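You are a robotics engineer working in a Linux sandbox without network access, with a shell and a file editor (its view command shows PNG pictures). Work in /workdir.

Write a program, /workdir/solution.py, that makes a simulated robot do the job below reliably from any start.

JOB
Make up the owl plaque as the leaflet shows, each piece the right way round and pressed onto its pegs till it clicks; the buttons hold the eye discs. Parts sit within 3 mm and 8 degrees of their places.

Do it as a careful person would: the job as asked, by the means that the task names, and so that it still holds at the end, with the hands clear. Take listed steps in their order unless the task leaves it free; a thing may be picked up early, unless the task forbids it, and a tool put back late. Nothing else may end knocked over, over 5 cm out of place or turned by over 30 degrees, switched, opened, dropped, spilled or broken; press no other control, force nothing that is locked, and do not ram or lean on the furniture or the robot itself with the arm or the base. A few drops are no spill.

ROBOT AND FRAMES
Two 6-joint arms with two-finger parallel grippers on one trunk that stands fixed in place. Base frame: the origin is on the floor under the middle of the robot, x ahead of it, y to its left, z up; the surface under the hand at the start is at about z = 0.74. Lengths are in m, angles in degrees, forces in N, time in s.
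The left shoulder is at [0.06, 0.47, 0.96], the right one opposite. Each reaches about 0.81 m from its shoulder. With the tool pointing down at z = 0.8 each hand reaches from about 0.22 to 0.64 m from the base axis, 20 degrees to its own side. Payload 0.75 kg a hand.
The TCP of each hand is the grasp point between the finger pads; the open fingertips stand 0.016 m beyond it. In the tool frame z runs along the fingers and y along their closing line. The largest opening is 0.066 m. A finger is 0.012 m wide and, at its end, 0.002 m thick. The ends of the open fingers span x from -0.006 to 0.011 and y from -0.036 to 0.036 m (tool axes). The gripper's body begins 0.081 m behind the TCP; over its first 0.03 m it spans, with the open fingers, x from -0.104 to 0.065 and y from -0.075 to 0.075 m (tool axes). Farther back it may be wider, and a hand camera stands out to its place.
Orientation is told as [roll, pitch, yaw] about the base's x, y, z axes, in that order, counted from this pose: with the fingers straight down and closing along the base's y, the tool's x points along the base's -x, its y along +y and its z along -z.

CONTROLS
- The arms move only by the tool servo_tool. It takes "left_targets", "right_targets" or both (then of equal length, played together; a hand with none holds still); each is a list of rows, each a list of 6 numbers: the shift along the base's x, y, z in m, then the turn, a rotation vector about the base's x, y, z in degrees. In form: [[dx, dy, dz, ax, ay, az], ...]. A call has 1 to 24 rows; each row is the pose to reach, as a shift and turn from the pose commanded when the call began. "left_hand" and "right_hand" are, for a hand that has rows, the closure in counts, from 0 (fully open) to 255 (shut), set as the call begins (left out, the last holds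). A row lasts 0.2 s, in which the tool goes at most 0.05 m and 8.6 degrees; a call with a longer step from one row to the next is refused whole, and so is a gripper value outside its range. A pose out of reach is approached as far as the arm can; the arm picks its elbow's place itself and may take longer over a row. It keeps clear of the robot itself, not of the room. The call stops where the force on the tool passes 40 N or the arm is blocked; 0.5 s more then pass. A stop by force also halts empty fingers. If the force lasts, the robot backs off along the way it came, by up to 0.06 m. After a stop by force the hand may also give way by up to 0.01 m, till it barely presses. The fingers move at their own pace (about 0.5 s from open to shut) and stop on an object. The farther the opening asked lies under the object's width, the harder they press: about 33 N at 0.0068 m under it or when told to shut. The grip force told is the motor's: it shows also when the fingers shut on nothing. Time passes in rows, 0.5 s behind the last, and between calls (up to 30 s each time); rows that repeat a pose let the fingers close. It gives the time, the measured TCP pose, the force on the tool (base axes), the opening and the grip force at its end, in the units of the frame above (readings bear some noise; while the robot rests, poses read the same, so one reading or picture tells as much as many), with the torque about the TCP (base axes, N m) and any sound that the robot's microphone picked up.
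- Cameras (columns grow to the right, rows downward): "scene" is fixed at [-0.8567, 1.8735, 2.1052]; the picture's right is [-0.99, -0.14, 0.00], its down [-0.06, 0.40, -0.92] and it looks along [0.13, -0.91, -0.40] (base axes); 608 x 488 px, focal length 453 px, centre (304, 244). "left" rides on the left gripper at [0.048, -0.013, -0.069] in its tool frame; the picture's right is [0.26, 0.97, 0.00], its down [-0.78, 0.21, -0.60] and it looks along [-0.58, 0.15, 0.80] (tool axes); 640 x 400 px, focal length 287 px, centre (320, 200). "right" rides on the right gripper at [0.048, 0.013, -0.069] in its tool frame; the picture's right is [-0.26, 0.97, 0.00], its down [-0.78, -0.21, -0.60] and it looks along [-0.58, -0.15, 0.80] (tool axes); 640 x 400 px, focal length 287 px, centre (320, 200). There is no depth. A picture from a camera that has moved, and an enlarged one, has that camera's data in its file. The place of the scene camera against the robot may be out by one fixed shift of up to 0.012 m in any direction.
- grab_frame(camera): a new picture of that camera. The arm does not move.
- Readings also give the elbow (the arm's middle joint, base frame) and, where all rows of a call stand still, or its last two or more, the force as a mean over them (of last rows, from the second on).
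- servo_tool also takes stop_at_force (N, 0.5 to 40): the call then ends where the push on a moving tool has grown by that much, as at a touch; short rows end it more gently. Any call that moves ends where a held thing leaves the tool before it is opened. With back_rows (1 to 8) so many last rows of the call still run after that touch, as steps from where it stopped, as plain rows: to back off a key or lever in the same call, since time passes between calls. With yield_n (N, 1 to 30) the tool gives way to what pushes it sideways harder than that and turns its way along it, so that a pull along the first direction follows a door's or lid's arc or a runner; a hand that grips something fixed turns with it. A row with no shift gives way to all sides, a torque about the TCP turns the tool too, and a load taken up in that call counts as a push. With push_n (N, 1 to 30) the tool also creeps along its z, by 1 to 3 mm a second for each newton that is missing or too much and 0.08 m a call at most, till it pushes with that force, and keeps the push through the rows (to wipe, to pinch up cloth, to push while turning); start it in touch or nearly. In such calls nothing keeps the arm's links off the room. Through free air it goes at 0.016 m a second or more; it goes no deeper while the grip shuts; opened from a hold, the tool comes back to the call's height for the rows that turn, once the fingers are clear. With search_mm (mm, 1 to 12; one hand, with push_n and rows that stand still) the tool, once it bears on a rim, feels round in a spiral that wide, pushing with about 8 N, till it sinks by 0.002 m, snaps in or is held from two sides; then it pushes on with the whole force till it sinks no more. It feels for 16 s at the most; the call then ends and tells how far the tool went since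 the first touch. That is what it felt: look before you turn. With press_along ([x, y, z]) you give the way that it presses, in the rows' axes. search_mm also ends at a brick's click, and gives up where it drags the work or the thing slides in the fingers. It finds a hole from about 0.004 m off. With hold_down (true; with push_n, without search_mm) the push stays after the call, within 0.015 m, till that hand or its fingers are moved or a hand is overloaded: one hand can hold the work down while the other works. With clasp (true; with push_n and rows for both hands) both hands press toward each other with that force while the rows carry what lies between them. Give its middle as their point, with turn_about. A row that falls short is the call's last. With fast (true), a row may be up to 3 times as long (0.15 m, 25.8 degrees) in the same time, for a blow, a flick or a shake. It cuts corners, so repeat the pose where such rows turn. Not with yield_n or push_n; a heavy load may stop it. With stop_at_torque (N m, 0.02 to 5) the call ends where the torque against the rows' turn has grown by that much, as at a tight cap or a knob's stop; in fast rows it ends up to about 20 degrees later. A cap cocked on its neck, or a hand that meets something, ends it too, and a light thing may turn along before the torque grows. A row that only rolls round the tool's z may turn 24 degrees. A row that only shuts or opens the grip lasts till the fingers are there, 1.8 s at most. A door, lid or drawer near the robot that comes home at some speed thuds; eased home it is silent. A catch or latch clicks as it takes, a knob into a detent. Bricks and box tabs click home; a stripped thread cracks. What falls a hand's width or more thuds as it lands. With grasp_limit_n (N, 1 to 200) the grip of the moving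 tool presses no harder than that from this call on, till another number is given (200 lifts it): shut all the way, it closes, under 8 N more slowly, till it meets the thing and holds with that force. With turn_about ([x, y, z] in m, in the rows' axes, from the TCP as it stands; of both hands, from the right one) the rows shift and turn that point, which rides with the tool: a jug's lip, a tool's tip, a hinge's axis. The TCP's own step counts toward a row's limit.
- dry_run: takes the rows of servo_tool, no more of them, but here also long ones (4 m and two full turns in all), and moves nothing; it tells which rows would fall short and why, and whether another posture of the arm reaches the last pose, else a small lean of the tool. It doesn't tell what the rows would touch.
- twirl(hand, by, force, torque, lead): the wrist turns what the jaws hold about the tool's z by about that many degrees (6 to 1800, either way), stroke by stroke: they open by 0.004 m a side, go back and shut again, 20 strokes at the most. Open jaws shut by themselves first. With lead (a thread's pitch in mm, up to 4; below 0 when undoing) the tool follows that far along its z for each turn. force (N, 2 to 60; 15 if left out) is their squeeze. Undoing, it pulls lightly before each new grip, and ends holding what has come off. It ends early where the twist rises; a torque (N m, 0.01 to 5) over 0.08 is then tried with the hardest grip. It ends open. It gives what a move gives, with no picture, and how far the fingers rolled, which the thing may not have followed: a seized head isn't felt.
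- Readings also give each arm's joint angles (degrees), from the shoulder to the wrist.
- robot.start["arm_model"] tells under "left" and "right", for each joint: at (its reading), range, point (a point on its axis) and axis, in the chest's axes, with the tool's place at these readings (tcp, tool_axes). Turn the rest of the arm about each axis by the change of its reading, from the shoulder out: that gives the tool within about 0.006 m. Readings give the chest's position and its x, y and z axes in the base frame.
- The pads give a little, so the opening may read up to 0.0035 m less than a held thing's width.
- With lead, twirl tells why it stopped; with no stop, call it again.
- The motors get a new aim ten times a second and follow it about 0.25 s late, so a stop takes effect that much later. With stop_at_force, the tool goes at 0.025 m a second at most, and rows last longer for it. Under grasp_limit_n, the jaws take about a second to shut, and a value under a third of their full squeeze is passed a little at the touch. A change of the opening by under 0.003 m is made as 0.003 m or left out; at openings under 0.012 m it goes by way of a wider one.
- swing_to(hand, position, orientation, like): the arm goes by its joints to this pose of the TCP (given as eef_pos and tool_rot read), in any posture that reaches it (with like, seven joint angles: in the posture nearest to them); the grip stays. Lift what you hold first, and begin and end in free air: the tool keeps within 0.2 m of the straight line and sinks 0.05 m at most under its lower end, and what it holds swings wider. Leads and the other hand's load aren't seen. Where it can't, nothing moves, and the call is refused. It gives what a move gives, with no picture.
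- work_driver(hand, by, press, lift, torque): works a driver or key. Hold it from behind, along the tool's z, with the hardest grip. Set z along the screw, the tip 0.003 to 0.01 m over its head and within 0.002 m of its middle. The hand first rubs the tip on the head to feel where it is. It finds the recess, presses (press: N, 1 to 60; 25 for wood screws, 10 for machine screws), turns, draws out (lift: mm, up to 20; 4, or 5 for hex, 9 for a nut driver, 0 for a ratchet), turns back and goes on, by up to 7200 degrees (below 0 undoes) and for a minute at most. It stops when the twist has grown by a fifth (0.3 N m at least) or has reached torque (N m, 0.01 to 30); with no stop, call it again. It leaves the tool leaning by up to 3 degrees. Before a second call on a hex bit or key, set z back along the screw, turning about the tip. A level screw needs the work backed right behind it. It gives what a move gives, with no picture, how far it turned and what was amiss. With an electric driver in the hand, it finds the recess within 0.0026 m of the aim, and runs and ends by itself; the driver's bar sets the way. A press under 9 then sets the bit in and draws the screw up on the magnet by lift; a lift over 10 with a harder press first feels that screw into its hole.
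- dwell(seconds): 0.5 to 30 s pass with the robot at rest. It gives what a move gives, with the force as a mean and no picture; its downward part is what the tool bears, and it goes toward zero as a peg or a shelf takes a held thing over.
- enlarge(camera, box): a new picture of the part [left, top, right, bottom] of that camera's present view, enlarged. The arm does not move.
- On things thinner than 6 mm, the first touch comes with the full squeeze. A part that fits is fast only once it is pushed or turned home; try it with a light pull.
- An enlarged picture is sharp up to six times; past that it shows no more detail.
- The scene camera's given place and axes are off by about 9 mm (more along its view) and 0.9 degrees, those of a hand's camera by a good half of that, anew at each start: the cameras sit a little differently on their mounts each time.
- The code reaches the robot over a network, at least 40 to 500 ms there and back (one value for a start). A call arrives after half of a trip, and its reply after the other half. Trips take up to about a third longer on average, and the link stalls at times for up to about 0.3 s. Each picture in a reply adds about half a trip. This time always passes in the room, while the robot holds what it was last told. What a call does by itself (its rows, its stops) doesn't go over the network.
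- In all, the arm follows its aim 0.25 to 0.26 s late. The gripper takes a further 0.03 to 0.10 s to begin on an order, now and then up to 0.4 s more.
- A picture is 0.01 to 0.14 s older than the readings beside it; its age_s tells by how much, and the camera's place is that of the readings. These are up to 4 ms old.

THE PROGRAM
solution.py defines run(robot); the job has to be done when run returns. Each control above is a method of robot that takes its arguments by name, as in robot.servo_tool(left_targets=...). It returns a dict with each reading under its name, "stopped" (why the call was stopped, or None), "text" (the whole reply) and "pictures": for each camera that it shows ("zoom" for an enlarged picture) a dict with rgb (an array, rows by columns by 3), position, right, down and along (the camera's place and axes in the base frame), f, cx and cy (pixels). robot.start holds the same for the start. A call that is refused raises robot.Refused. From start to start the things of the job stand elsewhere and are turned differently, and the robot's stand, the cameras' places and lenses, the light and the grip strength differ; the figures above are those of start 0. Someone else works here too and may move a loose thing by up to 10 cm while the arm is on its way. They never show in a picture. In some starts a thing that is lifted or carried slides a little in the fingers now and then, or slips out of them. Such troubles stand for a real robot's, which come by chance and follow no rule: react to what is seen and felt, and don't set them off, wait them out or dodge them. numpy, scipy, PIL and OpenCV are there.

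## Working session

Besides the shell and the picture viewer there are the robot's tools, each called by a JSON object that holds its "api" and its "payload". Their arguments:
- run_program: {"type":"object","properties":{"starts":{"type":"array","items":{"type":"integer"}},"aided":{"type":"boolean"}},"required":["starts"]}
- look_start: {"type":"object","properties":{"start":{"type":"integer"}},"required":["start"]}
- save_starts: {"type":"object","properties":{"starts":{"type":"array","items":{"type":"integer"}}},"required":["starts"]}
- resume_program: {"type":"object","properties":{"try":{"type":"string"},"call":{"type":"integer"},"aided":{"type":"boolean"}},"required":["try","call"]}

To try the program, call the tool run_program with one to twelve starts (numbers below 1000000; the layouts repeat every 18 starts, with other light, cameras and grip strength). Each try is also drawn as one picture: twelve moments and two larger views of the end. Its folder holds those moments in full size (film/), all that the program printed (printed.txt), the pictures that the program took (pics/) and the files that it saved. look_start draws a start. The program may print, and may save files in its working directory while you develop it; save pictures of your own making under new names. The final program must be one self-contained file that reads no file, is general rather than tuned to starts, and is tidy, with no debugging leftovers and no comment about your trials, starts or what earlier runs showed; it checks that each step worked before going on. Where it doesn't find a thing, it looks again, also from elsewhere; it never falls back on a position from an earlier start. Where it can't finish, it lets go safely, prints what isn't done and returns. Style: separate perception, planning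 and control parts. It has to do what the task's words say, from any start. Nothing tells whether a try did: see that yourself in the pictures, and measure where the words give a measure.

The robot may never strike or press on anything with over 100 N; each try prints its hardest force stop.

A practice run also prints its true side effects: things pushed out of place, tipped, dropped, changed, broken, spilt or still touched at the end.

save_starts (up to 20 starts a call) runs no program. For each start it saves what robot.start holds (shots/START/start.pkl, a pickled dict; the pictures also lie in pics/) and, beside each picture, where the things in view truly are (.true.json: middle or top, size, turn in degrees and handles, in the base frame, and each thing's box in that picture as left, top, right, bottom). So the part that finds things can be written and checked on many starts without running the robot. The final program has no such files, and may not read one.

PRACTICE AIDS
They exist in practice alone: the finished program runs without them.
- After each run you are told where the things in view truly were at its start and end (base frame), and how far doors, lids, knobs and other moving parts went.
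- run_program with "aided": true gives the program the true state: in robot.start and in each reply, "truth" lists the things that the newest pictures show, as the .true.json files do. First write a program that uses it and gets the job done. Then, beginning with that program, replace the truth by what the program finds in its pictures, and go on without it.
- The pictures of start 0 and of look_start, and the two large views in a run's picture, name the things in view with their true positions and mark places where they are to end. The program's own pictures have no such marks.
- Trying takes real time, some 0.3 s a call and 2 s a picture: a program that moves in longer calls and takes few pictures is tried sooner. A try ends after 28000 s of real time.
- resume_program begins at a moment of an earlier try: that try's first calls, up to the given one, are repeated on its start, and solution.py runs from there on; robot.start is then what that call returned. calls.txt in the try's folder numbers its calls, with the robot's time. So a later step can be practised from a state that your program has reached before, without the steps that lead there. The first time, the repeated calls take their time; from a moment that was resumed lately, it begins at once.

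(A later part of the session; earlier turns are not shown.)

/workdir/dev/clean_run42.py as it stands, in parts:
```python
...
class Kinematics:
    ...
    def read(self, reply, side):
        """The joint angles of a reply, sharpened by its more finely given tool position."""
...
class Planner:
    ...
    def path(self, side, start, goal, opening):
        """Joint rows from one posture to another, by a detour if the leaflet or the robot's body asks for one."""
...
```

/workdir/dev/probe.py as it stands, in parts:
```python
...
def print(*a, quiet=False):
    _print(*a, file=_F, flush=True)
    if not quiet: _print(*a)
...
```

{"api": "run_program", "payload": {"starts": [85,86,87,88,90,91,92,93,94,95]}}

```text
start 85: the program ran to its end; ended at 624 s after 475 calls; force stops 0; side effects: none; picture: runs/042_start85/film.png
truly, at the start (base frame, m): owl back board middle [0.383, -0.112, 0.753], turned 111.0 degrees; eye disc middle [0.442, 0.044, 0.745], turned -113.0 degrees; eye disc middle [0.377, -0.364, 0.745], turned 154.0 degrees; owl perch middle [0.303, -0.41, 0.745], turned 73.0 degrees; owl belly middle [0.27, 0.075, 0.745], turned -61.0 degrees; owl beak middle [0.299, 0.158, 0.745], turned -36.0 degrees; owl wing middle [0.42, 0.136, 0.745], turned -124.0 degrees; owl wing middle [0.469, -0.325, 0.745], turned 8.0 degrees; eye button middle [0.381, -0.451, 0.745], turned -56.0 degrees; owl leaflet middle [0.632, -0.13, 0.873], turned -90.0 degrees
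truly, at the end (base frame, m): owl back board middle [0.383, -0.108, 0.753], turned 109.0 degrees; eye disc middle [0.322, -0.097, 0.754], turned -114.0 degrees; eye disc middle [0.342, -0.155, 0.754], turned 172.0 degrees; owl perch middle [0.476, -0.076, 0.755], turned -71.0 degrees; owl belly middle [0.42, -0.095, 0.755], turned 109.0 degrees; owl beak middle [0.366, -0.114, 0.755], turned 108.0 degrees; owl wing middle [0.429, -0.146, 0.755], turned 109.0 degrees; owl wing middle [0.395, -0.05, 0.755], turned 109.0 degrees; ribbon reel middle [0.338, 0.435, 0.749], turned -110.0 degrees; pink mailer right back ear middle [0.305, 0.554, 0.741], turned to 0.0 degrees (shut 90.0, open 0.0); pink mailer middle [0.216, 0.67, 0.741], turned -90.0 degrees; pink mailer front wall middle [0.125, 0.67, 0.741], turned to 0.0 degrees (shut 90.0, open 0.0)
truly, parts that move: pink mailer right inner wall turns from 90 (shut) to 0 (open) degrees: 0 at the start, 0 to 0 on the way, 0 at the end; pink mailer right back ear turns from 90 (shut) to 0 (open) degrees: 0 at the start, 0 to 0 on the way, 0 at the end; pink mailer right lid wing turns from 90 (shut) to 0 (open) degrees: 0 at the start, 0 to 0 on the way, 0 at the end; pink mailer lid turns from 90 (shut) to 0 (open) degrees: -0 at the start, -0 to -0 on the way, -0 at the end; pink mailer right wall top turns from 90 (shut) to 0 (open) degrees: 0 at the start, 0 to 0 on the way, 0 at the end; pink mailer right outer wall turns from 90 (shut) to 0 (open) degrees: -0 at the start, -0 to -0 on the way, -0 at the end; pink mailer front wall turns from 90 (shut) to 0 (open) degrees: 0 at the start, 0 to 0 on the way, 0 at the end; pink mailer tuck flap turns from 90 (shut) to 0 (open) degrees: -0 at the start, -0 to -0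 on the way, -0 at the end
Trying again: the left arm was stopped: stopped in row 6 (left hand): the held thing left the tool; the commanded pose is now the measured one.
The owl plaque is made up.

start 86: the program ran to its end; ended at 639 s after 438 calls; force stops 0; side effects: none; picture: runs/042_start86/film.png
truly, at the start (base frame, m): owl back board middle [0.416, 0.055, 0.753], turned -86.0 degrees; eye disc middle [0.354, 0.331, 0.745], turned 165.0 degrees; eye disc middle [0.337, -0.251, 0.745], turned -29.0 degrees; owl perch middle [0.409, -0.124, 0.745], turned 83.0 degrees; owl belly middle [0.595, 0.348, 0.745], turned 154.0 degrees; owl beak middle [0.396, 0.245, 0.745], turned 152.0 degrees; owl wing middle [0.472, 0.211, 0.745], turned 14.0 degrees; owl wing middle [0.661, -0.226, 0.745], turned 73.0 degrees; eye button middle [0.491, -0.138, 0.745], turned -112.0 degrees; eye button middle [0.481, -0.207, 0.745], turned -6.0 degrees; owl leaflet middle [0.682, 0.07, 0.873], turned -90.0 degrees
truly, at the end (base frame, m): owl back board middle [0.367, 0.047, 0.753], turned -89.0 degrees; eye disc middle [0.421, 0.079, 0.754], turned 106.0 degrees; eye disc middle [0.422, 0.017, 0.754], turned -169.0 degrees; owl perch middle [0.269, 0.045, 0.755], turned -89.0 degrees; owl belly middle [0.329, 0.046, 0.755], turned -89.0 degrees; owl beak middle [0.385, 0.047, 0.755], turned -90.0 degrees; owl wing middle [0.336, 0.097, 0.755], turned -89.0 degrees; owl wing middle [0.337, -0.005, 0.755], turned -89.0 degrees; eye button middle [0.421, 0.078, 0.765], turned 137.0 degrees; bead box middle [0.238, 0.585, 0.749], turned -82.0 degrees; ribbon reel middle [0.388, 0.635, 0.749], turned -110.0 degrees; pink mailer right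 inner wall middle [0.266, 0.676, 0.741], turned to 0.0 degrees (shut 90.0, open 0.0); pink mailer right wall top middle [0.266, 0.71, 0.741], turned to 0.0 degrees (shut 90.0, open 0.0); large cotton reel middle [0.353, -0.745, 0.761], turned 90.0 degrees; large cotton reel middle [0.268, -0.75, 0.761], turned 90.0 degrees; pink mailer right outer wall middle [0.266, 0.745, 0.741], turned to -0.0 degrees (shut 90.0, open 0.0)
truly, parts that move: pink mailer right inner wall turns from 90 (shut) to 0 (open) degrees: 0 at the start, 0 to 0 on the way, 0 at the end; pink mailer right wall top turns from 90 (shut) to 0 (open) degrees: 0 at the start, 0 to 0 on the way, 0 at the end; pink mailer right outer wall turns from 90 (shut) to 0 (open) degrees: -0 at the start, -0 to -0 on the way, -0 at the end; pink mailer right back ear turns from 90 (shut) to 0 (open) degrees: 0 at the start, 0 to 0 on the way, 0 at the end; pink mailer right front ear turns from 90 (shut) to 0 (open) degrees: -0 at the start, -0 to -0 on the way, -0 at the end; pink mailer right lid wing turns from 90 (shut) to 0 (open) degrees: 0 at the start, 0 to 0 on the way, 0 at the end
The owl plaque is made up.

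start 87: the program ran to its end; ended at 743 s after 557 calls; force stops 0; side effects: none; picture: runs/042_start87/film.png
truly, at the start (base frame, m): owl back board middle [0.303, -0.156, 0.753], turned -82.0 degrees; eye disc middle [0.295, 0.139, 0.745], turned 108.0 degrees; eye disc middle [0.372, -0.326, 0.745], turned -37.0 degrees; owl perch middle [0.234, -0.354, 0.745], turned -105.0 degrees; owl belly middle [0.404, 0.023, 0.745], turned -168.0 degrees; owl beak middle [0.563, 0.084, 0.745], turned 93.0 degrees; owl wing middle [0.285, 0.041, 0.745], turned -79.0 degrees; owl wing middle [0.388, -0.459, 0.745], turned 89.0 degrees; eye button middle [0.375, -0.394, 0.745], turned -40.0 degrees; owl leaflet middle [0.61, -0.19, 0.873], turned -86.0 degrees
truly, at the end (base frame, m): owl back board middle [0.315, -0.141, 0.753], turned -82.0 degrees; eye disc middle [0.365, -0.102, 0.754], turned 97.0 degrees; eye disc middle [0.374, -0.164, 0.754], turned -25.0 degrees; owl perch middle [0.218, -0.155, 0.755], turned -82.0 degrees; owl belly middle [0.277, -0.147, 0.755], turned -82.0 degrees; owl beak middle [0.333, -0.139, 0.755], turned -82.0 degrees; owl wing middle [0.278, -0.095, 0.755], turned -82.0 degrees; owl wing middle [0.292, -0.196, 0.755], turned -82.0 degrees; eye button middle [0.374, -0.164, 0.765], turned 58.0 degrees; ribbon reel middle [0.338, 0.435, 0.749], turned -110.0 degrees; pink mailer right inner wall middle [0.216, 0.476, 0.741], turned to 0.0 degrees (shut 90.0, open 0.0); pink mailer right back ear middle [0.305, 0.554, 0.741], turned to 0.0 degrees (shut 90.0, open 0.0); pink mailer right outer wall middle [0.216, 0.545, 0.741], turned to -0.0 degrees (shut 90.0, open 0.0); pink mailer right lid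 wing middle [0.396, 0.565, 0.741], turned to 0.0 degrees (shut 90.0, open 0.0); mailer leaflet middle [0.637, 0.67, 0.873], turned -90.0 degrees; owl leaflet middle [0.61, -0.19, 0.873], turned -86.0 degrees
truly, parts that move: pink mailer right inner wall turns from 90 (shut) to 0 (open) degrees: 0 at the start, 0 to 0 on the way, 0 at the end; pink mailer right back ear turns from 90 (shut) to 0 (open) degrees: 0 at the start, 0 to 0 on the way, 0 at the end; pink mailer right outer wall turns from 90 (shut) to 0 (open) degrees: -0 at the start, -0 to -0 on the way, -0 at the end; pink mailer right lid wing turns from 90 (shut) to 0 (open) degrees: 0 at the start, 0 to 0 on the way, 0 at the end; pink mailer right wall top turns from 90 (shut) to 0 (open) degrees: 0 at the start, 0 to 0 on the way, 0 at the end; pink mailer tuck flap turns from 90 (shut) to 0 (open) degrees: -0 at the start, -0 to -0 on the way, -0 at the end
Trying again: the wing does not go onto its pegs.
The owl plaque is made up.

start 88: the program ran to its end; ended at 585 s after 470 calls; force stops 0; side effects: none; picture: runs/042_start88/film.png
truly, at the start (base frame, m): owl back board middle [0.38, -0.067, 0.753], turned 93.0 degrees; eye disc middle [0.352, -0.203, 0.745], turned 99.0 degrees; owl belly middle [0.312, 0.103, 0.745], turned -177.0 degrees; owl beak middle [0.397, 0.137, 0.745], turned 97.0 degrees; owl wing middle [0.477, 0.195, 0.745], turned -125.0 degrees; owl wing middle [0.359, -0.405, 0.745], turned 140.0 degrees; eye button middle [0.562, -0.393, 0.745], turned -127.0 degrees; eye button middle [0.471, -0.237, 0.745], turned 114.0 degrees; owl leaflet middle [0.629, -0.101, 0.873], turned -90.0 degrees; ribbon reel middle [0.338, 0.485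, 0.749], turned -110.0 degrees
truly, at the end (base frame, m): owl back board middle [0.376, -0.069, 0.753], turned 92.0 degrees; eye disc middle [0.321, -0.041, 0.754], turned -27.0 degrees; eye disc middle [0.322, -0.102, 0.754], turned 122.0 degrees; owl perch middle [0.474, -0.065, 0.755], turned -88.0 degrees; owl belly middle [0.414, -0.068, 0.755], turned 92.0 degrees; owl beak middle [0.358, -0.07, 0.755], turned 89.0 degrees; owl wing middle [0.404, -0.017, 0.755], turned 93.0 degrees; owl wing middle [0.408, -0.119, 0.755], turned 92.0 degrees; ribbon reel middle [0.338, 0.485, 0.749], turned -110.0 degrees; pink mailer right back ear middle [0.305, 0.604, 0.741], turned to 0.0 degrees (shut 90.0, open 0.0); pink mailer right outer wall middle [0.216, 0.595, 0.741], turned to -0.0 degrees (shut 90.0, open 0.0); pink mailer right lid wing middle [0.396, 0.615, 0.741], turned to 0.0 degrees (shut 90.0, open 0.0); pink mailer right front ear middle [0.126, 0.604, 0.741], turned to -0.0 degrees (shut 90.0, open 0.0); pink mailer back wall middle [0.306, 0.72, 0.741], turned to -0.0 degrees (shut 90.0, open 0.0); pink mailer middle [0.216, 0.72, 0.741], turned -90.0 degrees; pink mailer lid middle [0.395, 0.72, 0.741], turned to -0.0 degrees (shut 90.0, open 0.0)
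truly, parts that move: pink mailer right back ear turns from 90 (shut) to 0 (open) degrees: 0 at the start, 0 to 0 on the way, 0 at the end; pink mailer right outer wall turns from 90 (shut) to 0 (open) degrees: -0 at the start, -0 to -0 on the way, -0 at the end; pink mailer right lid wing turns from 90 (shut) to 0 (open) degrees: 0 at the start, 0 to 0 on the way, 0 at the end; pink mailer right front ear turns from 90 (shut) to 0 (open) degrees: -0 at the start, -0 to -0 on the way, -0 at the end; pink mailer back wall turns from 90 (shut) to 0 (open) degrees: -0 at the start, -0 to -0 on the way, -0 at the end; pink mailer lid turns from 90 (shut) to 0 (open) degrees: -0 at the start, -0 to -0 on the way, -0 at the end; pink mailer right inner wall turns from 90 (shut) to 0 (open) degrees: 0 at the start, 0 to 0 on the way, 0 at the end; pink mailer right wall top turns from 90 (shut) to 0 (open) degrees: 0 at the start, 0 to 0 on the way, 0 at the end
The owl plaque is made up.

start 90: the program ran to its end; ended at 715 s after 653 calls; force stops 0; side effects: none; picture: runs/042_start90/film.png
truly, at the start (base frame, m): owl back board middle [0.296, 0.022, 0.753], turned -99.0 degrees; eye disc middle [0.455, 0.223, 0.745], turned -84.0 degrees; eye disc middle [0.427, -0.113, 0.745], turned 11.0 degrees; owl belly middle [0.337, 0.201, 0.745], turned -84.0 degrees; owl wing middle [0.443, 0.307, 0.745], turned -127.0 degrees; owl wing middle [0.34, -0.178, 0.745], turned 75.0 degrees; eye button middle [0.428, -0.336, 0.745], turned -80.0 degrees; eye button middle [0.326, -0.109, 0.745], turned 138.0 degrees; owl leaflet middle [0.622, 0.053, 0.873], turned -89.0 degrees
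truly, at the end (base frame, m): owl back board middle [0.311, 0.016, 0.753], turned -96.0 degrees; eye disc middle [0.369, 0.041, 0.754], turned -54.0 degrees; owl beak middle [0.329, 0.014, 0.755], turned -96.0 degrees; eye button middle [0.369, 0.041, 0.765], turned -70.0 degrees; ribbon reel middle [0.338, 0.585, 0.749], turned -110.0 degrees; pink mailer right inner wall middle [0.216, 0.626, 0.741], turned to 0.0 degrees (shut 90.0, open 0.0); pink mailer right wall top middle [0.216, 0.66, 0.741], turned to 0.0 degrees (shut 90.0, open 0.0); pink mailer right back ear middle [0.305, 0.704, 0.741], turned to 0.0 degrees (shut 90.0, open 0.0); pink mailer right outer wall middle [0.216, 0.695, 0.741], turned to -0.0 degrees (shut 90.0, open 0.0); pink mailer right front ear middle [0.126, 0.704, 0.741], turned to -0.0 degrees (shut 90.0, open 0.0); brass reel pin middle [0.383, -0.779, 0.777], turned 90.0 degrees; large cotton reel middle [0.303, -0.795, 0.761], turned 90.0 degrees; large cotton reel middle [0.218, -0.8, 0.761], turned 90.0 degrees; brass reel pin middle [0.383, -0.813, 0.777], turned 90.0 degrees
truly, parts that move: pink mailer right inner wall turns from 90 (shut) to 0 (open) degrees: 0 at the start, 0 to 0 on the way, 0 at the end; pink mailer right wall top turns from 90 (shut) to 0 (open) degrees: 0 at the start, 0 to 0 on the way, 0 at the end; pink mailer right back ear turns from 90 (shut) to 0 (open) degrees: 0 at the start, 0 to 0 on the way, 0 at the end; pink mailer right outer wall turns from 90 (shut) to 0 (open) degrees: -0 at the start, -0 to -0 on the way, -0 at the end; pink mailer right front ear turns from 90 (shut) to 0 (open) degrees: -0 at the start, -0 to -0 on the way, -0 at the end; pink mailer right lid wing turns from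 90 (shut) to 0 (open) degrees: 0 at the start, 0 to 0 on the way, 0 at the end
The owl plaque is made up.

start 91: the program ran to its end; ended at 556 s after 457 calls; force stops 0; side effects: none; picture: runs/042_start91/film.png
truly, at the start (base frame, m): owl back board middle [0.323, 0.164, 0.753], turned 71.0 degrees; eye disc middle [0.311, 0.374, 0.745], turned 169.0 degrees; eye disc middle [0.33, -0.052, 0.745], turned 157.0 degrees; owl perch middle [0.252, -0.238, 0.745], turned 155.0 degrees; owl belly middle [0.234, -0.092, 0.745], turned -146.0 degrees; owl beak middle [0.487, 0.159, 0.745], turned 35.0 degrees; owl wing middle [0.469, 0.361, 0.745], turned 103.0 degrees; owl wing middle [0.382, -0.215, 0.745], turned -136.0 degrees; eye button middle [0.541, -0.208, 0.745], turned -35.0 degrees; eye button middle [0.406, 0.021, 0.745], turned -129.0 degrees; owl leaflet middle [0.632, 0.052, 0.873], turned -90.0 degrees
truly, at the end (base frame, m): owl back board middle [0.33, 0.156, 0.753], turned 71.0 degrees; eye disc middle [0.289, 0.203, 0.754], turned 151.0 degrees; eye disc middle [0.269, 0.144, 0.754], turned 18.0 degrees; owl perch middle [0.423, 0.125, 0.755], turned -109.0 degrees; owl belly middle [0.366, 0.144, 0.755], turned 71.0 degrees; owl beak middle [0.313, 0.162, 0.755], turned 73.0 degrees; owl wing middle [0.375, 0.195, 0.755], turned 71.0 degrees; owl wing middle [0.342, 0.098, 0.755], turned 71.0 degrees; eye button middle [0.268, 0.145, 0.765], turned -32.0 degrees; eye button middle [0.288, 0.203, 0.765], turned 94.0 degrees; bead box middle [0.188, 0.585, 0.749], turned -82.0 degrees; ribbon reel middle [0.338, 0.635, 0.749], turned -110.0 degrees; pink mailer right inner wall middle [0.215, 0.676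, 0.741], turned to 0.0 degrees (shut 90.0, open 0.0); brass reel pin middle [0.383, -0.729, 0.777], turned 90.0 degrees; pink mailer right wall top middle [0.215, 0.71, 0.741], turned to 0.0 degrees (shut 90.0, open 0.0); large cotton reel middle [0.303, -0.745, 0.761], turned 90.0 degrees
truly, parts that move: pink mailer right inner wall turns from 90 (shut) to 0 (open) degrees: 0 at the start, 0 to 0 on the way, 0 at the end; pink mailer right wall top turns from 90 (shut) to 0 (open) degrees: 0 at the start, 0 to 0 on the way, 0 at the end; pink mailer right back ear turns from 90 (shut) to 0 (open) degrees: 0 at the start, 0 to 0 on the way, 0 at the end; pink mailer right outer wall turns from 90 (shut) to 0 (open) degrees: -0 at the start, -0 to -0 on the way, -0 at the end; pink mailer right lid wing turns from 90 (shut) to 0 (open) degrees: 0 at the start, 0 to 0 on the way, 0 at the end; pink mailer right front ear turns from 90 (shut) to 0 (open) degrees: -0 at the start, -0 to -0 on the way, -0 at the end
The owl plaque is made up.

start 92: the program ran to its end; ended at 833 s after 513 calls; force stops 0; side effects: none; picture: runs/042_start92/film.png
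truly, at the start (base frame, m): owl back board middle [0.339, -0.013, 0.753], turned 80.0 degrees; eye disc middle [0.464, 0.265, 0.745], turned -163.0 degrees; eye disc middle [0.517, -0.161, 0.745], turned 105.0 degrees; owl perch middle [0.373, -0.247, 0.745], turned -121.0 degrees; owl belly middle [0.449, 0.152, 0.745], turned -166.0 degrees; owl beak middle [0.33, 0.166, 0.745], turned 173.0 degrees; owl wing middle [0.551, 0.213, 0.745], turned 177.0 degrees; owl wing middle [0.357, -0.349, 0.745], turned -82.0 degrees; eye button middle [0.543, -0.047, 0.745], turned -133.0 degrees; eye button middle [0.644, -0.285, 0.745], turned -162.0 degrees; owl leaflet middle [0.682, -0.03, 0.873], turned -90.0 degrees; bead box middle [0.238, 0.485, 0.749], turned -82.0 degrees; ribbon reel middle [0.388, 0.535, 0.749], turned -110.0 degrees
truly, at the end (base frame, m): owl back board middle [0.346, -0.012, 0.753], turned 79.0 degrees; eye disc middle [0.299, 0.029, 0.754], turned 145.0 degrees; eye disc middle [0.287, -0.031, 0.754], turned 133.0 degrees; owl perch middle [0.443, -0.031, 0.755], turned 79.0 degrees; owl belly middle [0.384, -0.019, 0.755], turned 79.0 degrees; owl beak middle [0.329, -0.008, 0.755], turned 79.0 degrees; owl wing middle [0.386, 0.033, 0.755], turned 79.0 degrees; owl wing middle [0.366, -0.068, 0.755], turned 79.0 degrees; eye button middle [0.287, -0.032, 0.765], turned 16.0 degrees; bead box middle [0.238, 0.485, 0.749], turned -82.0 degrees; ribbon reel middle [0.388, 0.535, 0.749], turned -110.0 degrees; pink mailer right inner wall middle [0.266, 0.576, 0.741], turned to 0.0 degrees (shut 90.0, open 0.0); pink mailer right wall top middle [0.266, 0.61, 0.741], turned to 0.0 degrees (shut 90.0, open 0.0); pink mailer right outer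 wall middle [0.266, 0.645, 0.741], turned to -0.0 degrees (shut 90.0, open 0.0); pink mailer right back ear middle [0.355, 0.654, 0.741], turned to 0.0 degrees (shut 90.0, open 0.0); pink mailer right front ear middle [0.176, 0.654, 0.741], turned to -0.0 degrees (shut 90.0, open 0.0)
truly, parts that move: pink mailer right inner wall turns from 90 (shut) to 0 (open) degrees: 0 at the start, 0 to 0 on the way, 0 at the end; pink mailer right wall top turns from 90 (shut) to 0 (open) degrees: 0 at the start, 0 to 0 on the way, 0 at the end; pink mailer right outer wall turns from 90 (shut) to 0 (open) degrees: -0 at the start, -0 to -0 on the way, -0 at the end; pink mailer right back ear turns from 90 (shut) to 0 (open) degrees: 0 at the start, 0 to 0 on the way, 0 at the end; pink mailer right lid wing turns from 90 (shut) to 0 (open) degrees: 0 at the start, 0 to 0 on the way, 0 at the end; pink mailer right front ear turns from 90 (shut) to 0 (open) degrees: -0 at the start, -0 to -0 on the way, -0 at the end
Trying again: the beak is not seen at its place.
Trying again: the wing is not seen where it was.
The owl plaque is made up.

start 93: the program ran to its end; ended at 617 s after 498 calls; force stops 0; side effects: none; picture: runs/042_start93/film.png
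truly, at the start (base frame, m): owl back board middle [0.38, 0.012, 0.753], turned -90.0 degrees; eye disc middle [0.347, 0.258, 0.745], turned -118.0 degrees; eye disc middle [0.292, -0.271, 0.745], turned 53.0 degrees; owl perch middle [0.375, -0.178, 0.745], turned 29.0 degrees; owl belly middle [0.377, 0.163, 0.745], turned -141.0 degrees; owl beak middle [0.505, 0.134, 0.745], turned -177.0 degrees; owl wing middle [0.456, 0.287, 0.745], turned 118.0 degrees; owl wing middle [0.504, -0.301, 0.745], turned 28.0 degrees; eye button middle [0.538, -0.136, 0.745], turned -1.0 degrees; eye button middle [0.531, -0.032, 0.745], turned -179.0 degrees; owl leaflet middle [0.682, 0.02, 0.873], turned -90.0 degrees; bead box middle [0.238, 0.535, 0.749], turned -82.0 degrees
truly, at the end (base frame, m): owl back board middle [0.391, 0.021, 0.753], turned -89.0 degrees; eye disc middle [0.444, 0.053, 0.754], turned 82.0 degrees; eye disc middle [0.446, -0.009, 0.754], turned -88.0 degrees; owl perch middle [0.293, 0.018, 0.755], turned 91.0 degrees; owl belly middle [0.353, 0.02, 0.755], turned -89.0 degrees; owl beak middle [0.409, 0.021, 0.755], turned -89.0 degrees; owl wing middle [0.36, 0.071, 0.755], turned -89.0 degrees; owl wing middle [0.362, -0.031, 0.755], turned -88.0 degrees; bead box middle [0.238, 0.535, 0.749], turned -82.0 degrees; ribbon reel middle [0.388, 0.585, 0.749], turned -110.0 degrees; pink mailer right inner wall middle [0.266, 0.626, 0.741], turned to 0.0 degrees (shut 90.0, open 0.0); pink mailer right wall top middle [0.266, 0.66, 0.741], turned to 0.0 degrees (shut 90.0, open 0.0); pink mailer right outer wall middle [0.266, 0.695, 0.741], turned to -0.0 degrees (shut 90.0, open 0.0); pink mailer right back ear middle [0.355, 0.704, 0.741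], turned to 0.0 degrees (shut 90.0, open 0.0); pink mailer right front ear middle [0.176, 0.704, 0.741], turned to -0.0 degrees (shut 90.0, open 0.0); pink mailer right lid wing middle [0.446, 0.715, 0.741], turned to 0.0 degrees (shut 90.0, open 0.0)
truly, parts that move: pink mailer right inner wall turns from 90 (shut) to 0 (open) degrees: 0 at the start, 0 to 0 on the way, 0 at the end; pink mailer right wall top turns from 90 (shut) to 0 (open) degrees: 0 at the start, 0 to 0 on the way, 0 at the end; pink mailer right outer wall turns from 90 (shut) to 0 (open) degrees: -0 at the start, -0 to -0 on the way, -0 at the end; pink mailer right back ear turns from 90 (shut) to 0 (open) degrees: 0 at the start, 0 to 0 on the way, 0 at the end; pink mailer right front ear turns from 90 (shut) to 0 (open) degrees: -0 at the start, -0 to -0 on the way, -0 at the end; pink mailer right lid wing turns from 90 (shut) to 0 (open) degrees: 0 at the start, 0 to 0 on the way, 0 at the end
The owl plaque is made up.

start 94: the program ran to its end; ended at 671 s after 484 calls; force stops 0; side effects: none; picture: runs/042_start94/film.png
truly, at the start (base frame, m): owl back board middle [0.399, 0.045, 0.753], turned -101.0 degrees; eye disc middle [0.567, -0.091, 0.745], turned -1.0 degrees; eye disc middle [0.483, -0.145, 0.745], turned -6.0 degrees; owl perch middle [0.649, -0.251, 0.745], turned 24.0 degrees; owl belly middle [0.351, 0.193, 0.745], turned 77.0 degrees; owl beak middle [0.544, 0.228, 0.745], turned -170.0 degrees; owl wing middle [0.455, 0.222, 0.745], turned 5.0 degrees; owl wing middle [0.422, -0.183, 0.745], turned -7.0 degrees; eye button middle [0.301, -0.277, 0.745], turned -48.0 degrees; eye button middle [0.527, -0.223, 0.745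], turned -40.0 degrees; owl leaflet middle [0.719, 0.068, 0.873], turned -94.0 degrees; bead box middle [0.288, 0.535, 0.749], turned -82.0 degrees
truly, at the end (base frame, m): owl back board middle [0.407, 0.04, 0.753], turned -102.0 degrees; eye disc middle [0.454, -0.002, 0.754], turned 43.0 degrees; eye disc middle [0.467, 0.059, 0.754], turned 44.0 degrees; owl perch middle [0.31, 0.061, 0.755], turned 78.0 degrees; owl belly middle [0.369, 0.048, 0.755], turned -102.0 degrees; owl beak middle [0.424, 0.036, 0.755], turned -100.0 degrees; owl wing middle [0.388, 0.096, 0.755], turned -102.0 degrees; owl wing middle [0.366, -0.004, 0.755], turned -102.0 degrees; eye button middle [0.453, -0.002, 0.765], turned 121.0 degrees; eye button middle [0.467, 0.059, 0.765], turned -12.0 degrees; bead box middle [0.288, 0.535, 0.749], turned -82.0 degrees; large cotton reel middle [0.318, -0.8, 0.761], turned 90.0 degrees; large cotton reel middle [0.403, -0.795, 0.761], turned 90.0 degrees
truly, parts that move: pink mailer right inner wall turns from 90 (shut) to 0 (open) degrees: 0 at the start, 0 to 0 on the way, 0 at the end; pink mailer right back ear turns from 90 (shut) to 0 (open) degrees: 0 at the start, 0 to 0 on the way, 0 at the end; pink mailer right lid wing turns from 90 (shut) to 0 (open) degrees: 0 at the start, 0 to 0 on the way, 0 at the end
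The owl plaque is made up.

start 95: the program ran to its end; ended at 613 s after 483 calls; force stops 0; side effects: none; picture: runs/042_start95/film.png
truly, at the start (base frame, m): owl back board middle [0.318, 0.04, 0.753], turned -79.0 degrees; eye disc middle [0.411, 0.242, 0.745], turned -142.0 degrees; owl perch middle [0.331, -0.201, 0.745], turned -67.0 degrees; owl belly middle [0.307, 0.261, 0.745], turned -59.0 degrees; owl beak middle [0.487, 0.271, 0.745], turned 92.0 degrees; owl wing middle [0.388, 0.354, 0.745], turned 84.0 degrees; owl wing middle [0.495, -0.22, 0.745], turned 8.0 degrees; eye button middle [0.244, -0.243, 0.745], turned 41.0 degrees; eye button middle [0.48, -0.06, 0.745], turned 134.0 degrees; owl leaflet middle [0.62, 0.085, 0.873], turned -92.0 degrees
truly, at the end (base frame, m): owl back board middle [0.328, 0.042, 0.753], turned -81.0 degrees; eye disc middle [0.377, 0.082, 0.754], turned -172.0 degrees; eye disc middle [0.388, 0.021, 0.754], turned 32.0 degrees; owl perch middle [0.231, 0.026, 0.755], turned 99.0 degrees; owl belly middle [0.291, 0.036, 0.755], turned -81.0 degrees; owl beak middle [0.346, 0.046, 0.755], turned -82.0 degrees; owl wing middle [0.29, 0.088, 0.755], turned -81.0 degrees; owl wing middle [0.307, -0.013, 0.755], turned -81.0 degrees; eye button middle [0.377, 0.082, 0.765], turned -138.0 degrees; ribbon reel middle [0.338, 0.585, 0.749], turned -110.0 degrees; pink mailer right inner wall middle [0.216, 0.626, 0.741], turned to 0.0 degrees (shut 90.0, open 0.0); pink mailer right wall top middle [0.216, 0.66, 0.741], turned to 0.0 degrees (shut 90.0, open 0.0); pink mailer right back ear middle [0.305, 0.704, 0.741], turned to 0.0 degrees (shut 90.0, open 0.0); pink mailer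 right outer wall middle [0.216, 0.695, 0.741], turned to -0.0 degrees (shut 90.0, open 0.0); pink mailer right lid wing middle [0.396, 0.715, 0.741], turned to 0.0 degrees (shut 90.0, open 0.0); pink mailer right front ear middle [0.126, 0.704, 0.741], turned to -0.0 degrees (shut 90.0, open 0.0)
truly, parts that move: pink mailer right inner wall turns from 90 (shut) to 0 (open) degrees: 0 at the start, 0 to 0 on the way, 0 at the end; pink mailer right wall top turns from 90 (shut) to 0 (open) degrees: 0 at the start, 0 to 0 on the way, 0 at the end; pink mailer right back ear turns from 90 (shut) to 0 (open) degrees: 0 at the start, 0 to 0 on the way, 0 at the end; pink mailer right outer wall turns from 90 (shut) to 0 (open) degrees: -0 at the start, -0 to -0 on the way, -0 at the end; pink mailer right lid wing turns from 90 (shut) to 0 (open) degrees: 0 at the start, 0 to 0 on the way, 0 at the end; pink mailer right front ear turns from 90 (shut) to 0 (open) degrees: -0 at the start, -0 to -0 on the way, -0 at the end; pink mailer back wall turns from 90 (shut) to 0 (open) degrees: -0 at the start, -0 to -0 on the way, -0 at the end
Trying again: the beak is not seen at its place.
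Trying again: the wing is not seen where it was.
The owl plaque is made up.
```

```bash
cd /workdir && ls runs/042_start90 runs/042_start90/film && ls runs/042_start90/pics | tail -5 && cat runs/042_start90/printed.txt | head -20 && tail -5 runs/042_start90/calls.txt
```

```text
runs/042_start90:
calls.txt
film
film.png
pics
printed.txt
solution.py

runs/042_start90/film:
00_0s.png
01_26s.png
02_63s.png
03_98s.png
04_132s.png
05_187s.png
06_235s.png
07_326s.png
08_402s.png
09_496s.png
10_679s.png
11_715s.png
677_right.png
679_right.json
679_right.png
690_right.json
690_right.png
The owl plaque is made up.
649 705.5 s servo_tool
650 706.5 s servo_tool
651 707.5 s servo_tool
652 711.6 s servo_tool
653 714.6 s servo_tool
```

View /workdir/runs/042_start90/film.png

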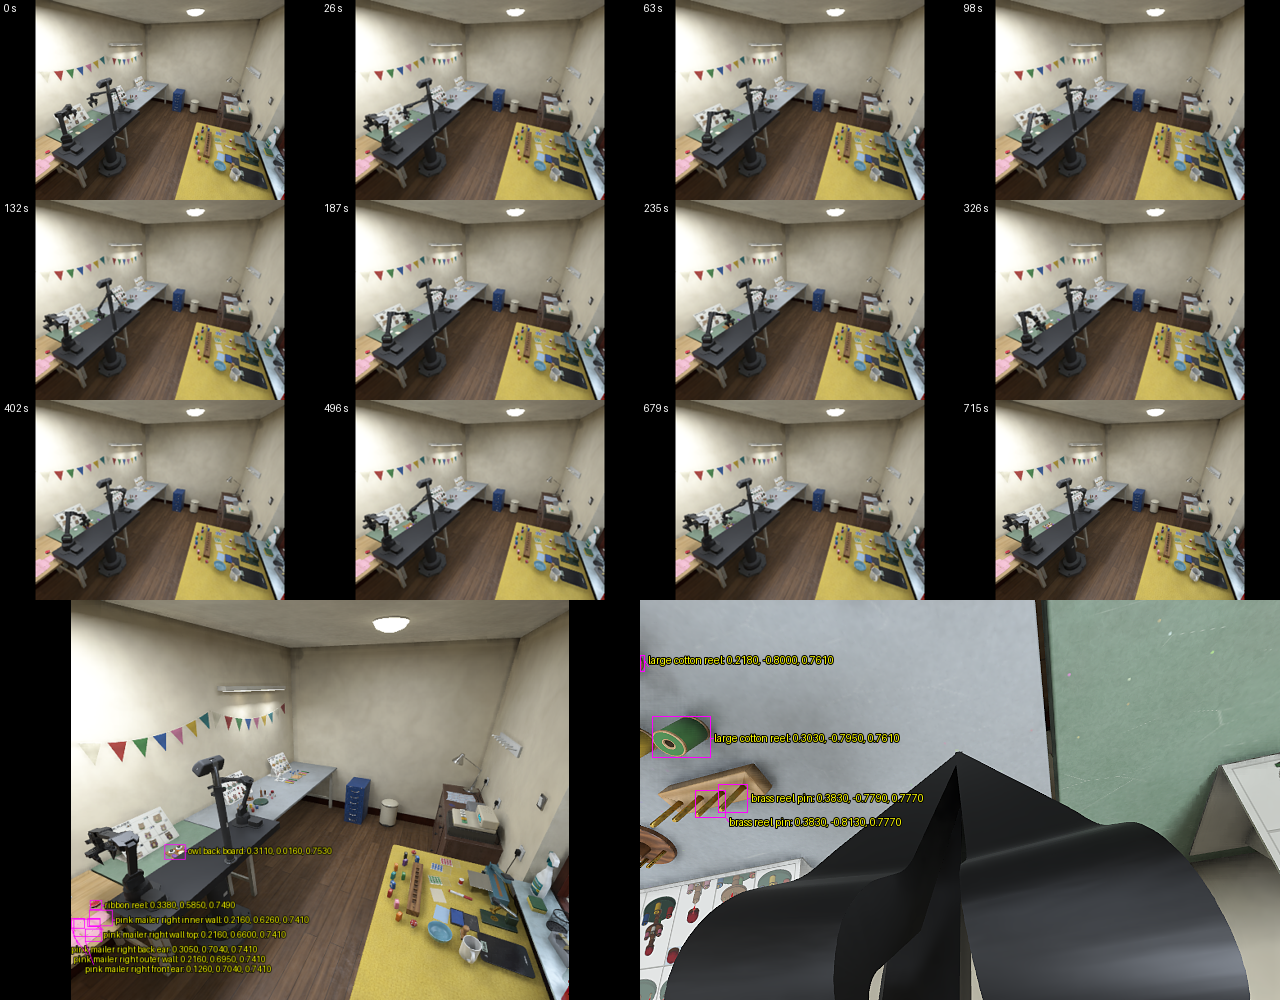

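```bash
cd /workdir && mkdir -p /tmp/v && python - <<'E'
import glob,cv2,numpy as np,os
ims=[]
for d in sorted(glob.glob('runs/042_start*')):
    p=sorted(glob.glob(d+'/pics/*.png'),key=lambda s:int(os.path.basename(s).split('_')[0]))
    im=cv2.imread(p[-1]); im=cv2.resize(im,(480,300),interpolation=cv2.INTER_AREA)
    cv2.putText(im,d[-7:]+' '+os.path.basename(p[-1]),(4,16),0,0.5,(0,0,255),2)
    print(d,len(p),os.path.basename(p[-1]),open(d+'/calls.txt').read().splitlines()[-1])
    ims.append(im)
ims+= [np.zeros_like(ims[0])]*2
cv2.imwrite('/tmp/v/a.png',np.vstack([np.hstack(ims[i:i+3]) for i in range(0,12,3)]))
E
```

```text
runs/042_start85 91 510_right.png 475 623.6 s servo_tool
runs/042_start86 84 474_left.png 438 638.6 s servo_tool
runs/042_start87 107 594_right.png 557 743.2 s servo_tool
runs/042_start88 83 505_right.png 470 584.6 s servo_tool
runs/042_start90 120 690_right.png 653 714.6 s servo_tool
runs/042_start91 86 491_left.png 457 555.8 s servo_tool
runs/042_start92 91 553_right.png 513 832.4 s servo_tool
runs/042_start93 87 531_right.png 498 617.0 s servo_tool
runs/042_start94 85 517_left.png 484 671.3 s servo_tool
runs/042_start95 99 518_right.png 483 612.8 s servo_tool
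```

View /tmp/v/a.png

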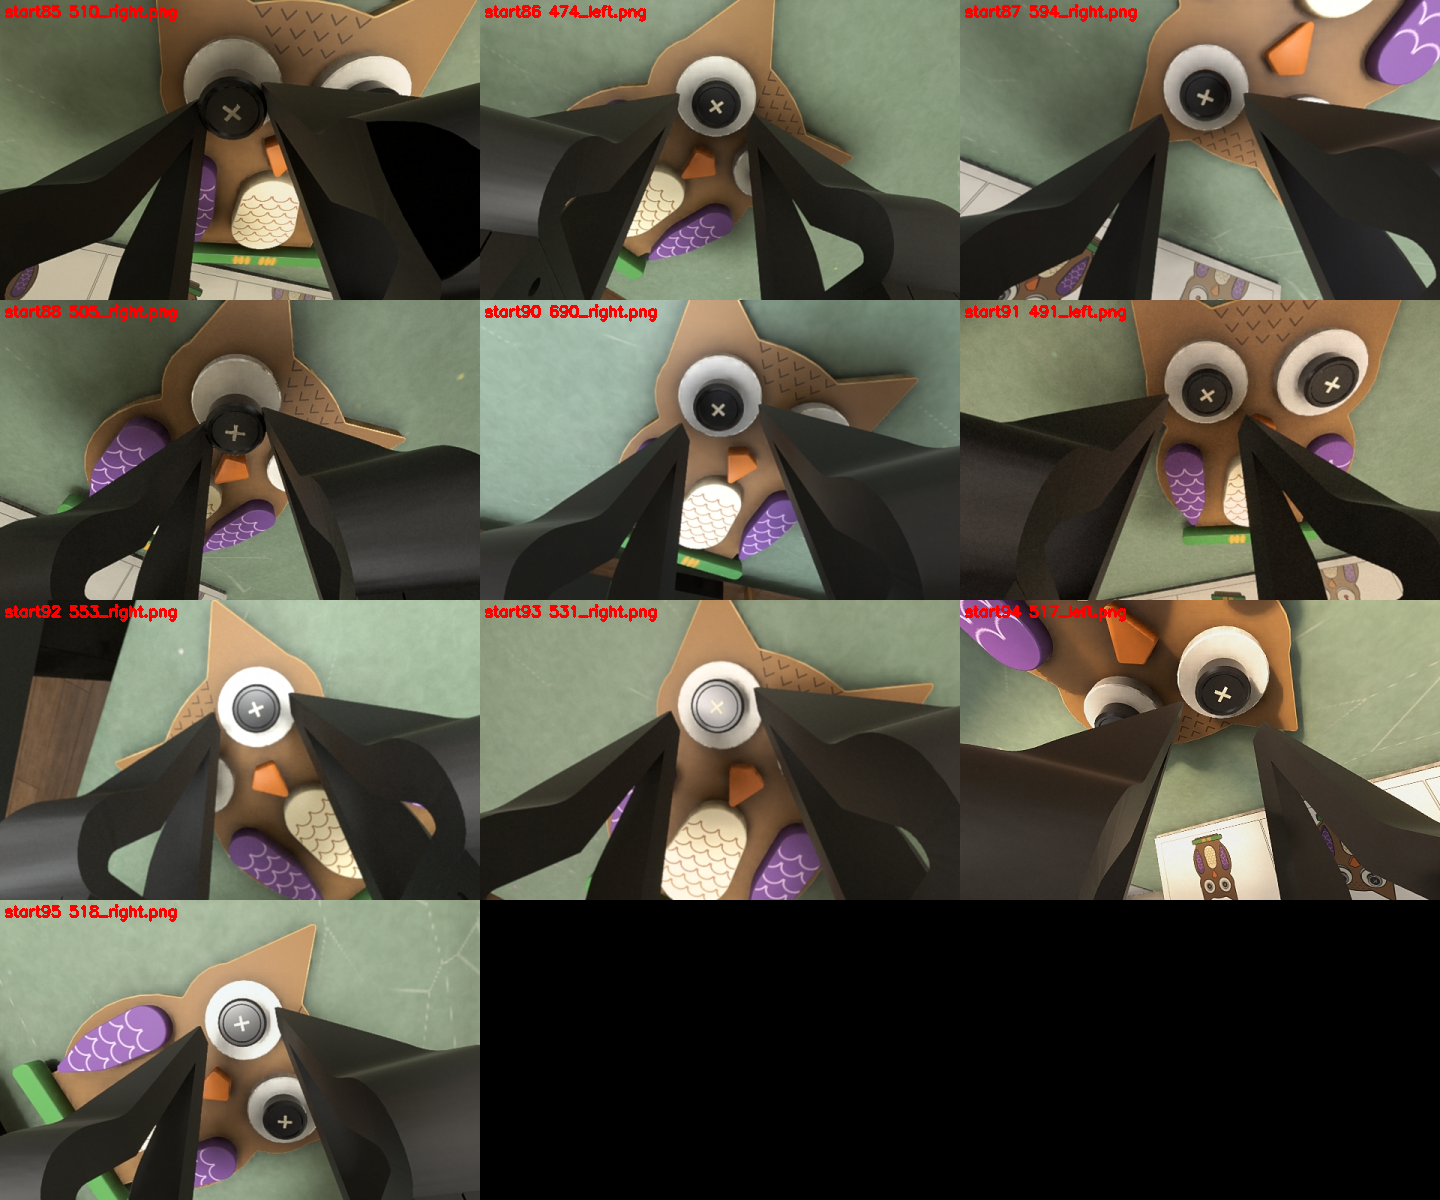

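```bash
cd /workdir && cat dev/src/35_scene.py
```

```text
# ======================================================================================
# The scene
# ======================================================================================

def hulls_of(things):
    return [apply(thing.pose, thing.shape.corners) for thing in things]


def footprint(shape):
    return at_height(resample(shape.outline, 6 * MM)[0], 0)


def room_among(points, things):
    """Each point's distance from the nearest of the things."""
    room = np.full(points.shape[:-1], 0.05)
    for thing in things:
        local = apply(inverse(thing.pose), points)
        near = np.linalg.norm(local[..., :2], axis=-1) < thing.shape.radius + 0.05
        room[near] = np.minimum(room[near], thing.shape.room(local[near]))
    return room


def equal_poses(thing):
    """The poses, turned about its middle, in which a piece looks the same."""
    turns = np.arange(0, 360, 20 if thing.shape.round else 180 if thing.shape is PERCH else 360)
    return np.array([turned(thing.pose, turn * DEG) for turn in turns])


def levelled(pose):
    return flat(*pose[:2, 3], yaw_of(pose))


def is_propped(pose):
    """Whether a piece lies on something else than the mat."""
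    return pose[2, 3] > TABLE_Z + 2 * MM or tilt_of(pose) > 4 * DEG


def much_the_same(first, second):
    """Whether a piece lies with the same face up and so nearly alike that the same grip will do."""
    step = step_between(first.pose, second.pose) * [1, 1, 1, 0, 0, 0.05]
    return first.upturned == second.upturned and np.linalg.norm(step) < 15 * MM


class Scene:
    """Where the leaflet, the board and the pieces are, and which places have been filled."""
    MIDDLE, HALF_SIZE, CELL = (0.44, 0.0), (0.30, 0.56), 5 * MM
    GRID = grid_around(MIDDLE, HALF_SIZE, CELL)

    def __init__(self, calibration):
        self.calibration = calibration
        self.leaflet = None
        self.board_found = False
        self.loose, self.filled = [], []
        self.bare_mat = np.zeros(self.GRID.shape[:2], bool)
        # The piece in the fingers, in the tool's axes; its pose there since it was grasped or last slid; the pinch.
        self.held = self.grasp = self.pinch = None

    @property
    def board(self):
        return self.calibration.thing("board")

    def seated(self):
        return [Thing(place.shape, self.board @ place.pose) for place in self.filled]

    def others(self, piece):
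        return [thing for thing in self.loose if thing is not piece]

    def obstacles(self, piece=None):
        pegs = [peg._replace(pose=self.board @ peg.pose) for peg in PEGS]
        return [Thing(BOARD, self.board)] + pegs + self.seated() + self.others(piece)

    def missing(self, shape):
        """How many pieces of a shape are neither on the plaque nor known to lie anywhere."""
        return sum(place.shape is shape for place in PLACES) - sum(
            thing.shape is shape for thing in self.loose + self.filled)

    def on_bare_mat(self, points):
        cells = np.int32(np.round((points[..., :2] - self.GRID[0, 0]) / self.CELL))
        column, row = np.moveaxis(np.clip(cells, 0, np.array(self.bare_mat.shape[::-1]) - 1), -1, 0)
        return self.bare_mat[row, column]

    def _without_leaflet(self, view):
        if self.leaflet is None:
            return view.refresh()
        depth, width, height = LEAFLET_SIZE
        corners = [(x, y, z) for x, z in ((0, 0), (depth / 3, height / 3)) for y in (-width / 2, width / 2)]
        return view.without([apply(self.leaflet, corners)], margin=0)

    def see_board(self, view):
        """Look for the board, where it was or anywhere else, and calibrate on it."""
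        clear = view.without(hulls_of([Thing(self.held.shape, view.tool @ self.held.pose)] if self.held else []))
        if self.board_found:
            lean = self.calibration.lean(clear, self.board)
            found = track(clear.without(hulls_of(self.seated())), BOARD, self.board, lean, 0.12)
        else:
            lean = self.calibration.lean(clear, flat(*self.MIDDLE, 0))
            found = next(iter(find_all(clear, BOARD, self.MIDDLE, self.HALF_SIZE, lean)), None)
        if not convincing(found, LEAST_SEEN if self.board_found else 0.35):
            return False
        if not self.board_found:
            self.calibration.restart("board", levelled(found.pose))
        self.calibration.see_thing(clear, "board", found)
        self.board_found = True
        view.refresh()
        return True

    def see_piece(self, view, piece):
        """Bring a loose piece up to date from this view and return it; one that is gone is forgotten."""
        self.loose = self.others(piece)
        clear = view.without(hulls_of(self.loose), margin=0)
        lean = self.calibration.lean(clear, piece.pose)
        if is_propped(piece.pose):
            found = fit([clear], piece.shape.seen_from, piece.pose,
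                        lying_spread(piece.shape, lean + [0.5 * MM, 2 * DEG, 2 * DEG]))
        else:
            found = track(clear.without(hulls_of(self.seated()), margin=0), piece.shape, piece.pose, lean, 0.12)
        if not convincing(found) or any(other.shape is piece.shape and distance(other.pose, found.pose) < 12 * MM
                                        for other in self.loose):
            return None
        self.calibration.see_thing(clear, "piece", found, piece.shape.round)
        view.refresh()
        pose = self.calibration.thing("piece")
        self.loose.append(Thing(piece.shape, pose, piece.upturned or shows_underside(view, piece.shape, pose)))
        return self.loose[-1]

    def take(self, piece, pose_in_tool, pinch):
        self.loose = self.others(piece)
        self.held, self.grasp, self.pinch = piece._replace(pose=pose_in_tool), pose_in_tool, pinch

    def see_held(self, view):
        """Bring the held piece's pose up to date; returns whether it was seen."""
        found, has_slid = find_held(view.refresh(), self.held.shape, self.grasp, self.pinch)
        if found.agreement < 0.45:
            return False
        self.held = self.held._replace(pose=found.pose)
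        if has_slid:
            self.grasp = found.pose
        return True

    def is_at(self, piece, place):
        """Whether a piece sits on the pegs of a place, pressed home or not."""
        seat = self.board @ place.pose
        turn = 0 if piece.shape.round else np.abs(wrap(yaw_of(equal_poses(piece)) - yaw_of(seat))).min()
        return distance(piece.pose, seat) < 3 * MM and abs(piece.pose[2, 3] - seat[2, 3]) < 3.5 * MM and turn < 7 * DEG

    def see_seated(self, view, place):
        """Whether the view shows a piece at its place on the board."""
        clear = view.without(hulls_of(thing for thing in self.seated() if thing.shape is not DISC), margin=0)
        found = fit([clear], place.shape.seen_from, raised(self.board @ place.pose, MM),
                    lying_spread(place.shape, [1.5 * MM, 2 * DEG, 2 * DEG]))
        return convincing(found, agreement=0.4) and self.is_at(Thing(place.shape, found.pose), place)

    def take_stock(self, views):
        """Note the bare mat, and add the missing pieces that lie on it, each from the view that shows it best."""
        sightings = []
        for view in views:
            clear = self._without_leaflet(view.without(hulls_of(self.seated() + self.loose), margin=0))
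            self.bare_mat |= clear.from_above(MAT, self.GRID, TABLE_Z) > 0
            lean = self.calibration.lean(clear, flat(*self.MIDDLE, 0))
            for shape in filter(self.missing, PIECES):
                for found in find_all(clear, shape, self.MIDDLE, self.HALF_SIZE, lean, self.missing(shape) + 2):
                    sightings.append((merit(found), Thing(shape, levelled(found.pose))))
        for _, thing in sorted(sightings, key=lambda sighting: -sighting[0]):
            room = room_among(apply(thing.pose, footprint(thing.shape)), self.obstacles())
            if self.missing(thing.shape) and room.min() > 2 * MM:
                self.loose.append(thing)

    def patches(self, views, shape, centre=MIDDLE, half_size=HALF_SIZE):
        """Spots amid bare mat, with x across them, where a missing piece may be though its outline is not seen."""
        known = hulls_of([Thing(BOARD, self.board)] + self.seated() + self.loose)
        clear = [self._without_leaflet(view.without(known)) for view in views]
        around = at_height(oval(0, shape.radius / MM + 15, shape.radius / MM + 15), 0)
        return [spot for spot in find_patches(clear, shape, centre, half_size)
                if self.on_bare_mat(apply(spot, around)).mean() > 0.6]

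    def find_fallen(self, views, shape, centre):
        """Add a missing piece that lies on or against other things near `centre`; returns whether one was found."""
        known = [thing for thing in self.loose + self.seated() if thing.shape is shape]
        seats = [self.board @ place.pose for place in PLACES if place.shape is shape]
        for found in find_propped([self._without_leaflet(view) for view in views], shape, centre, 0.12, seats):
            if not any(view.lines_up(found.pose, thing.pose) for view in views for thing in known):
                self.loose.append(Thing(shape, found.pose if is_propped(found.pose) else levelled(found.pose)))
                return True
        return False
```

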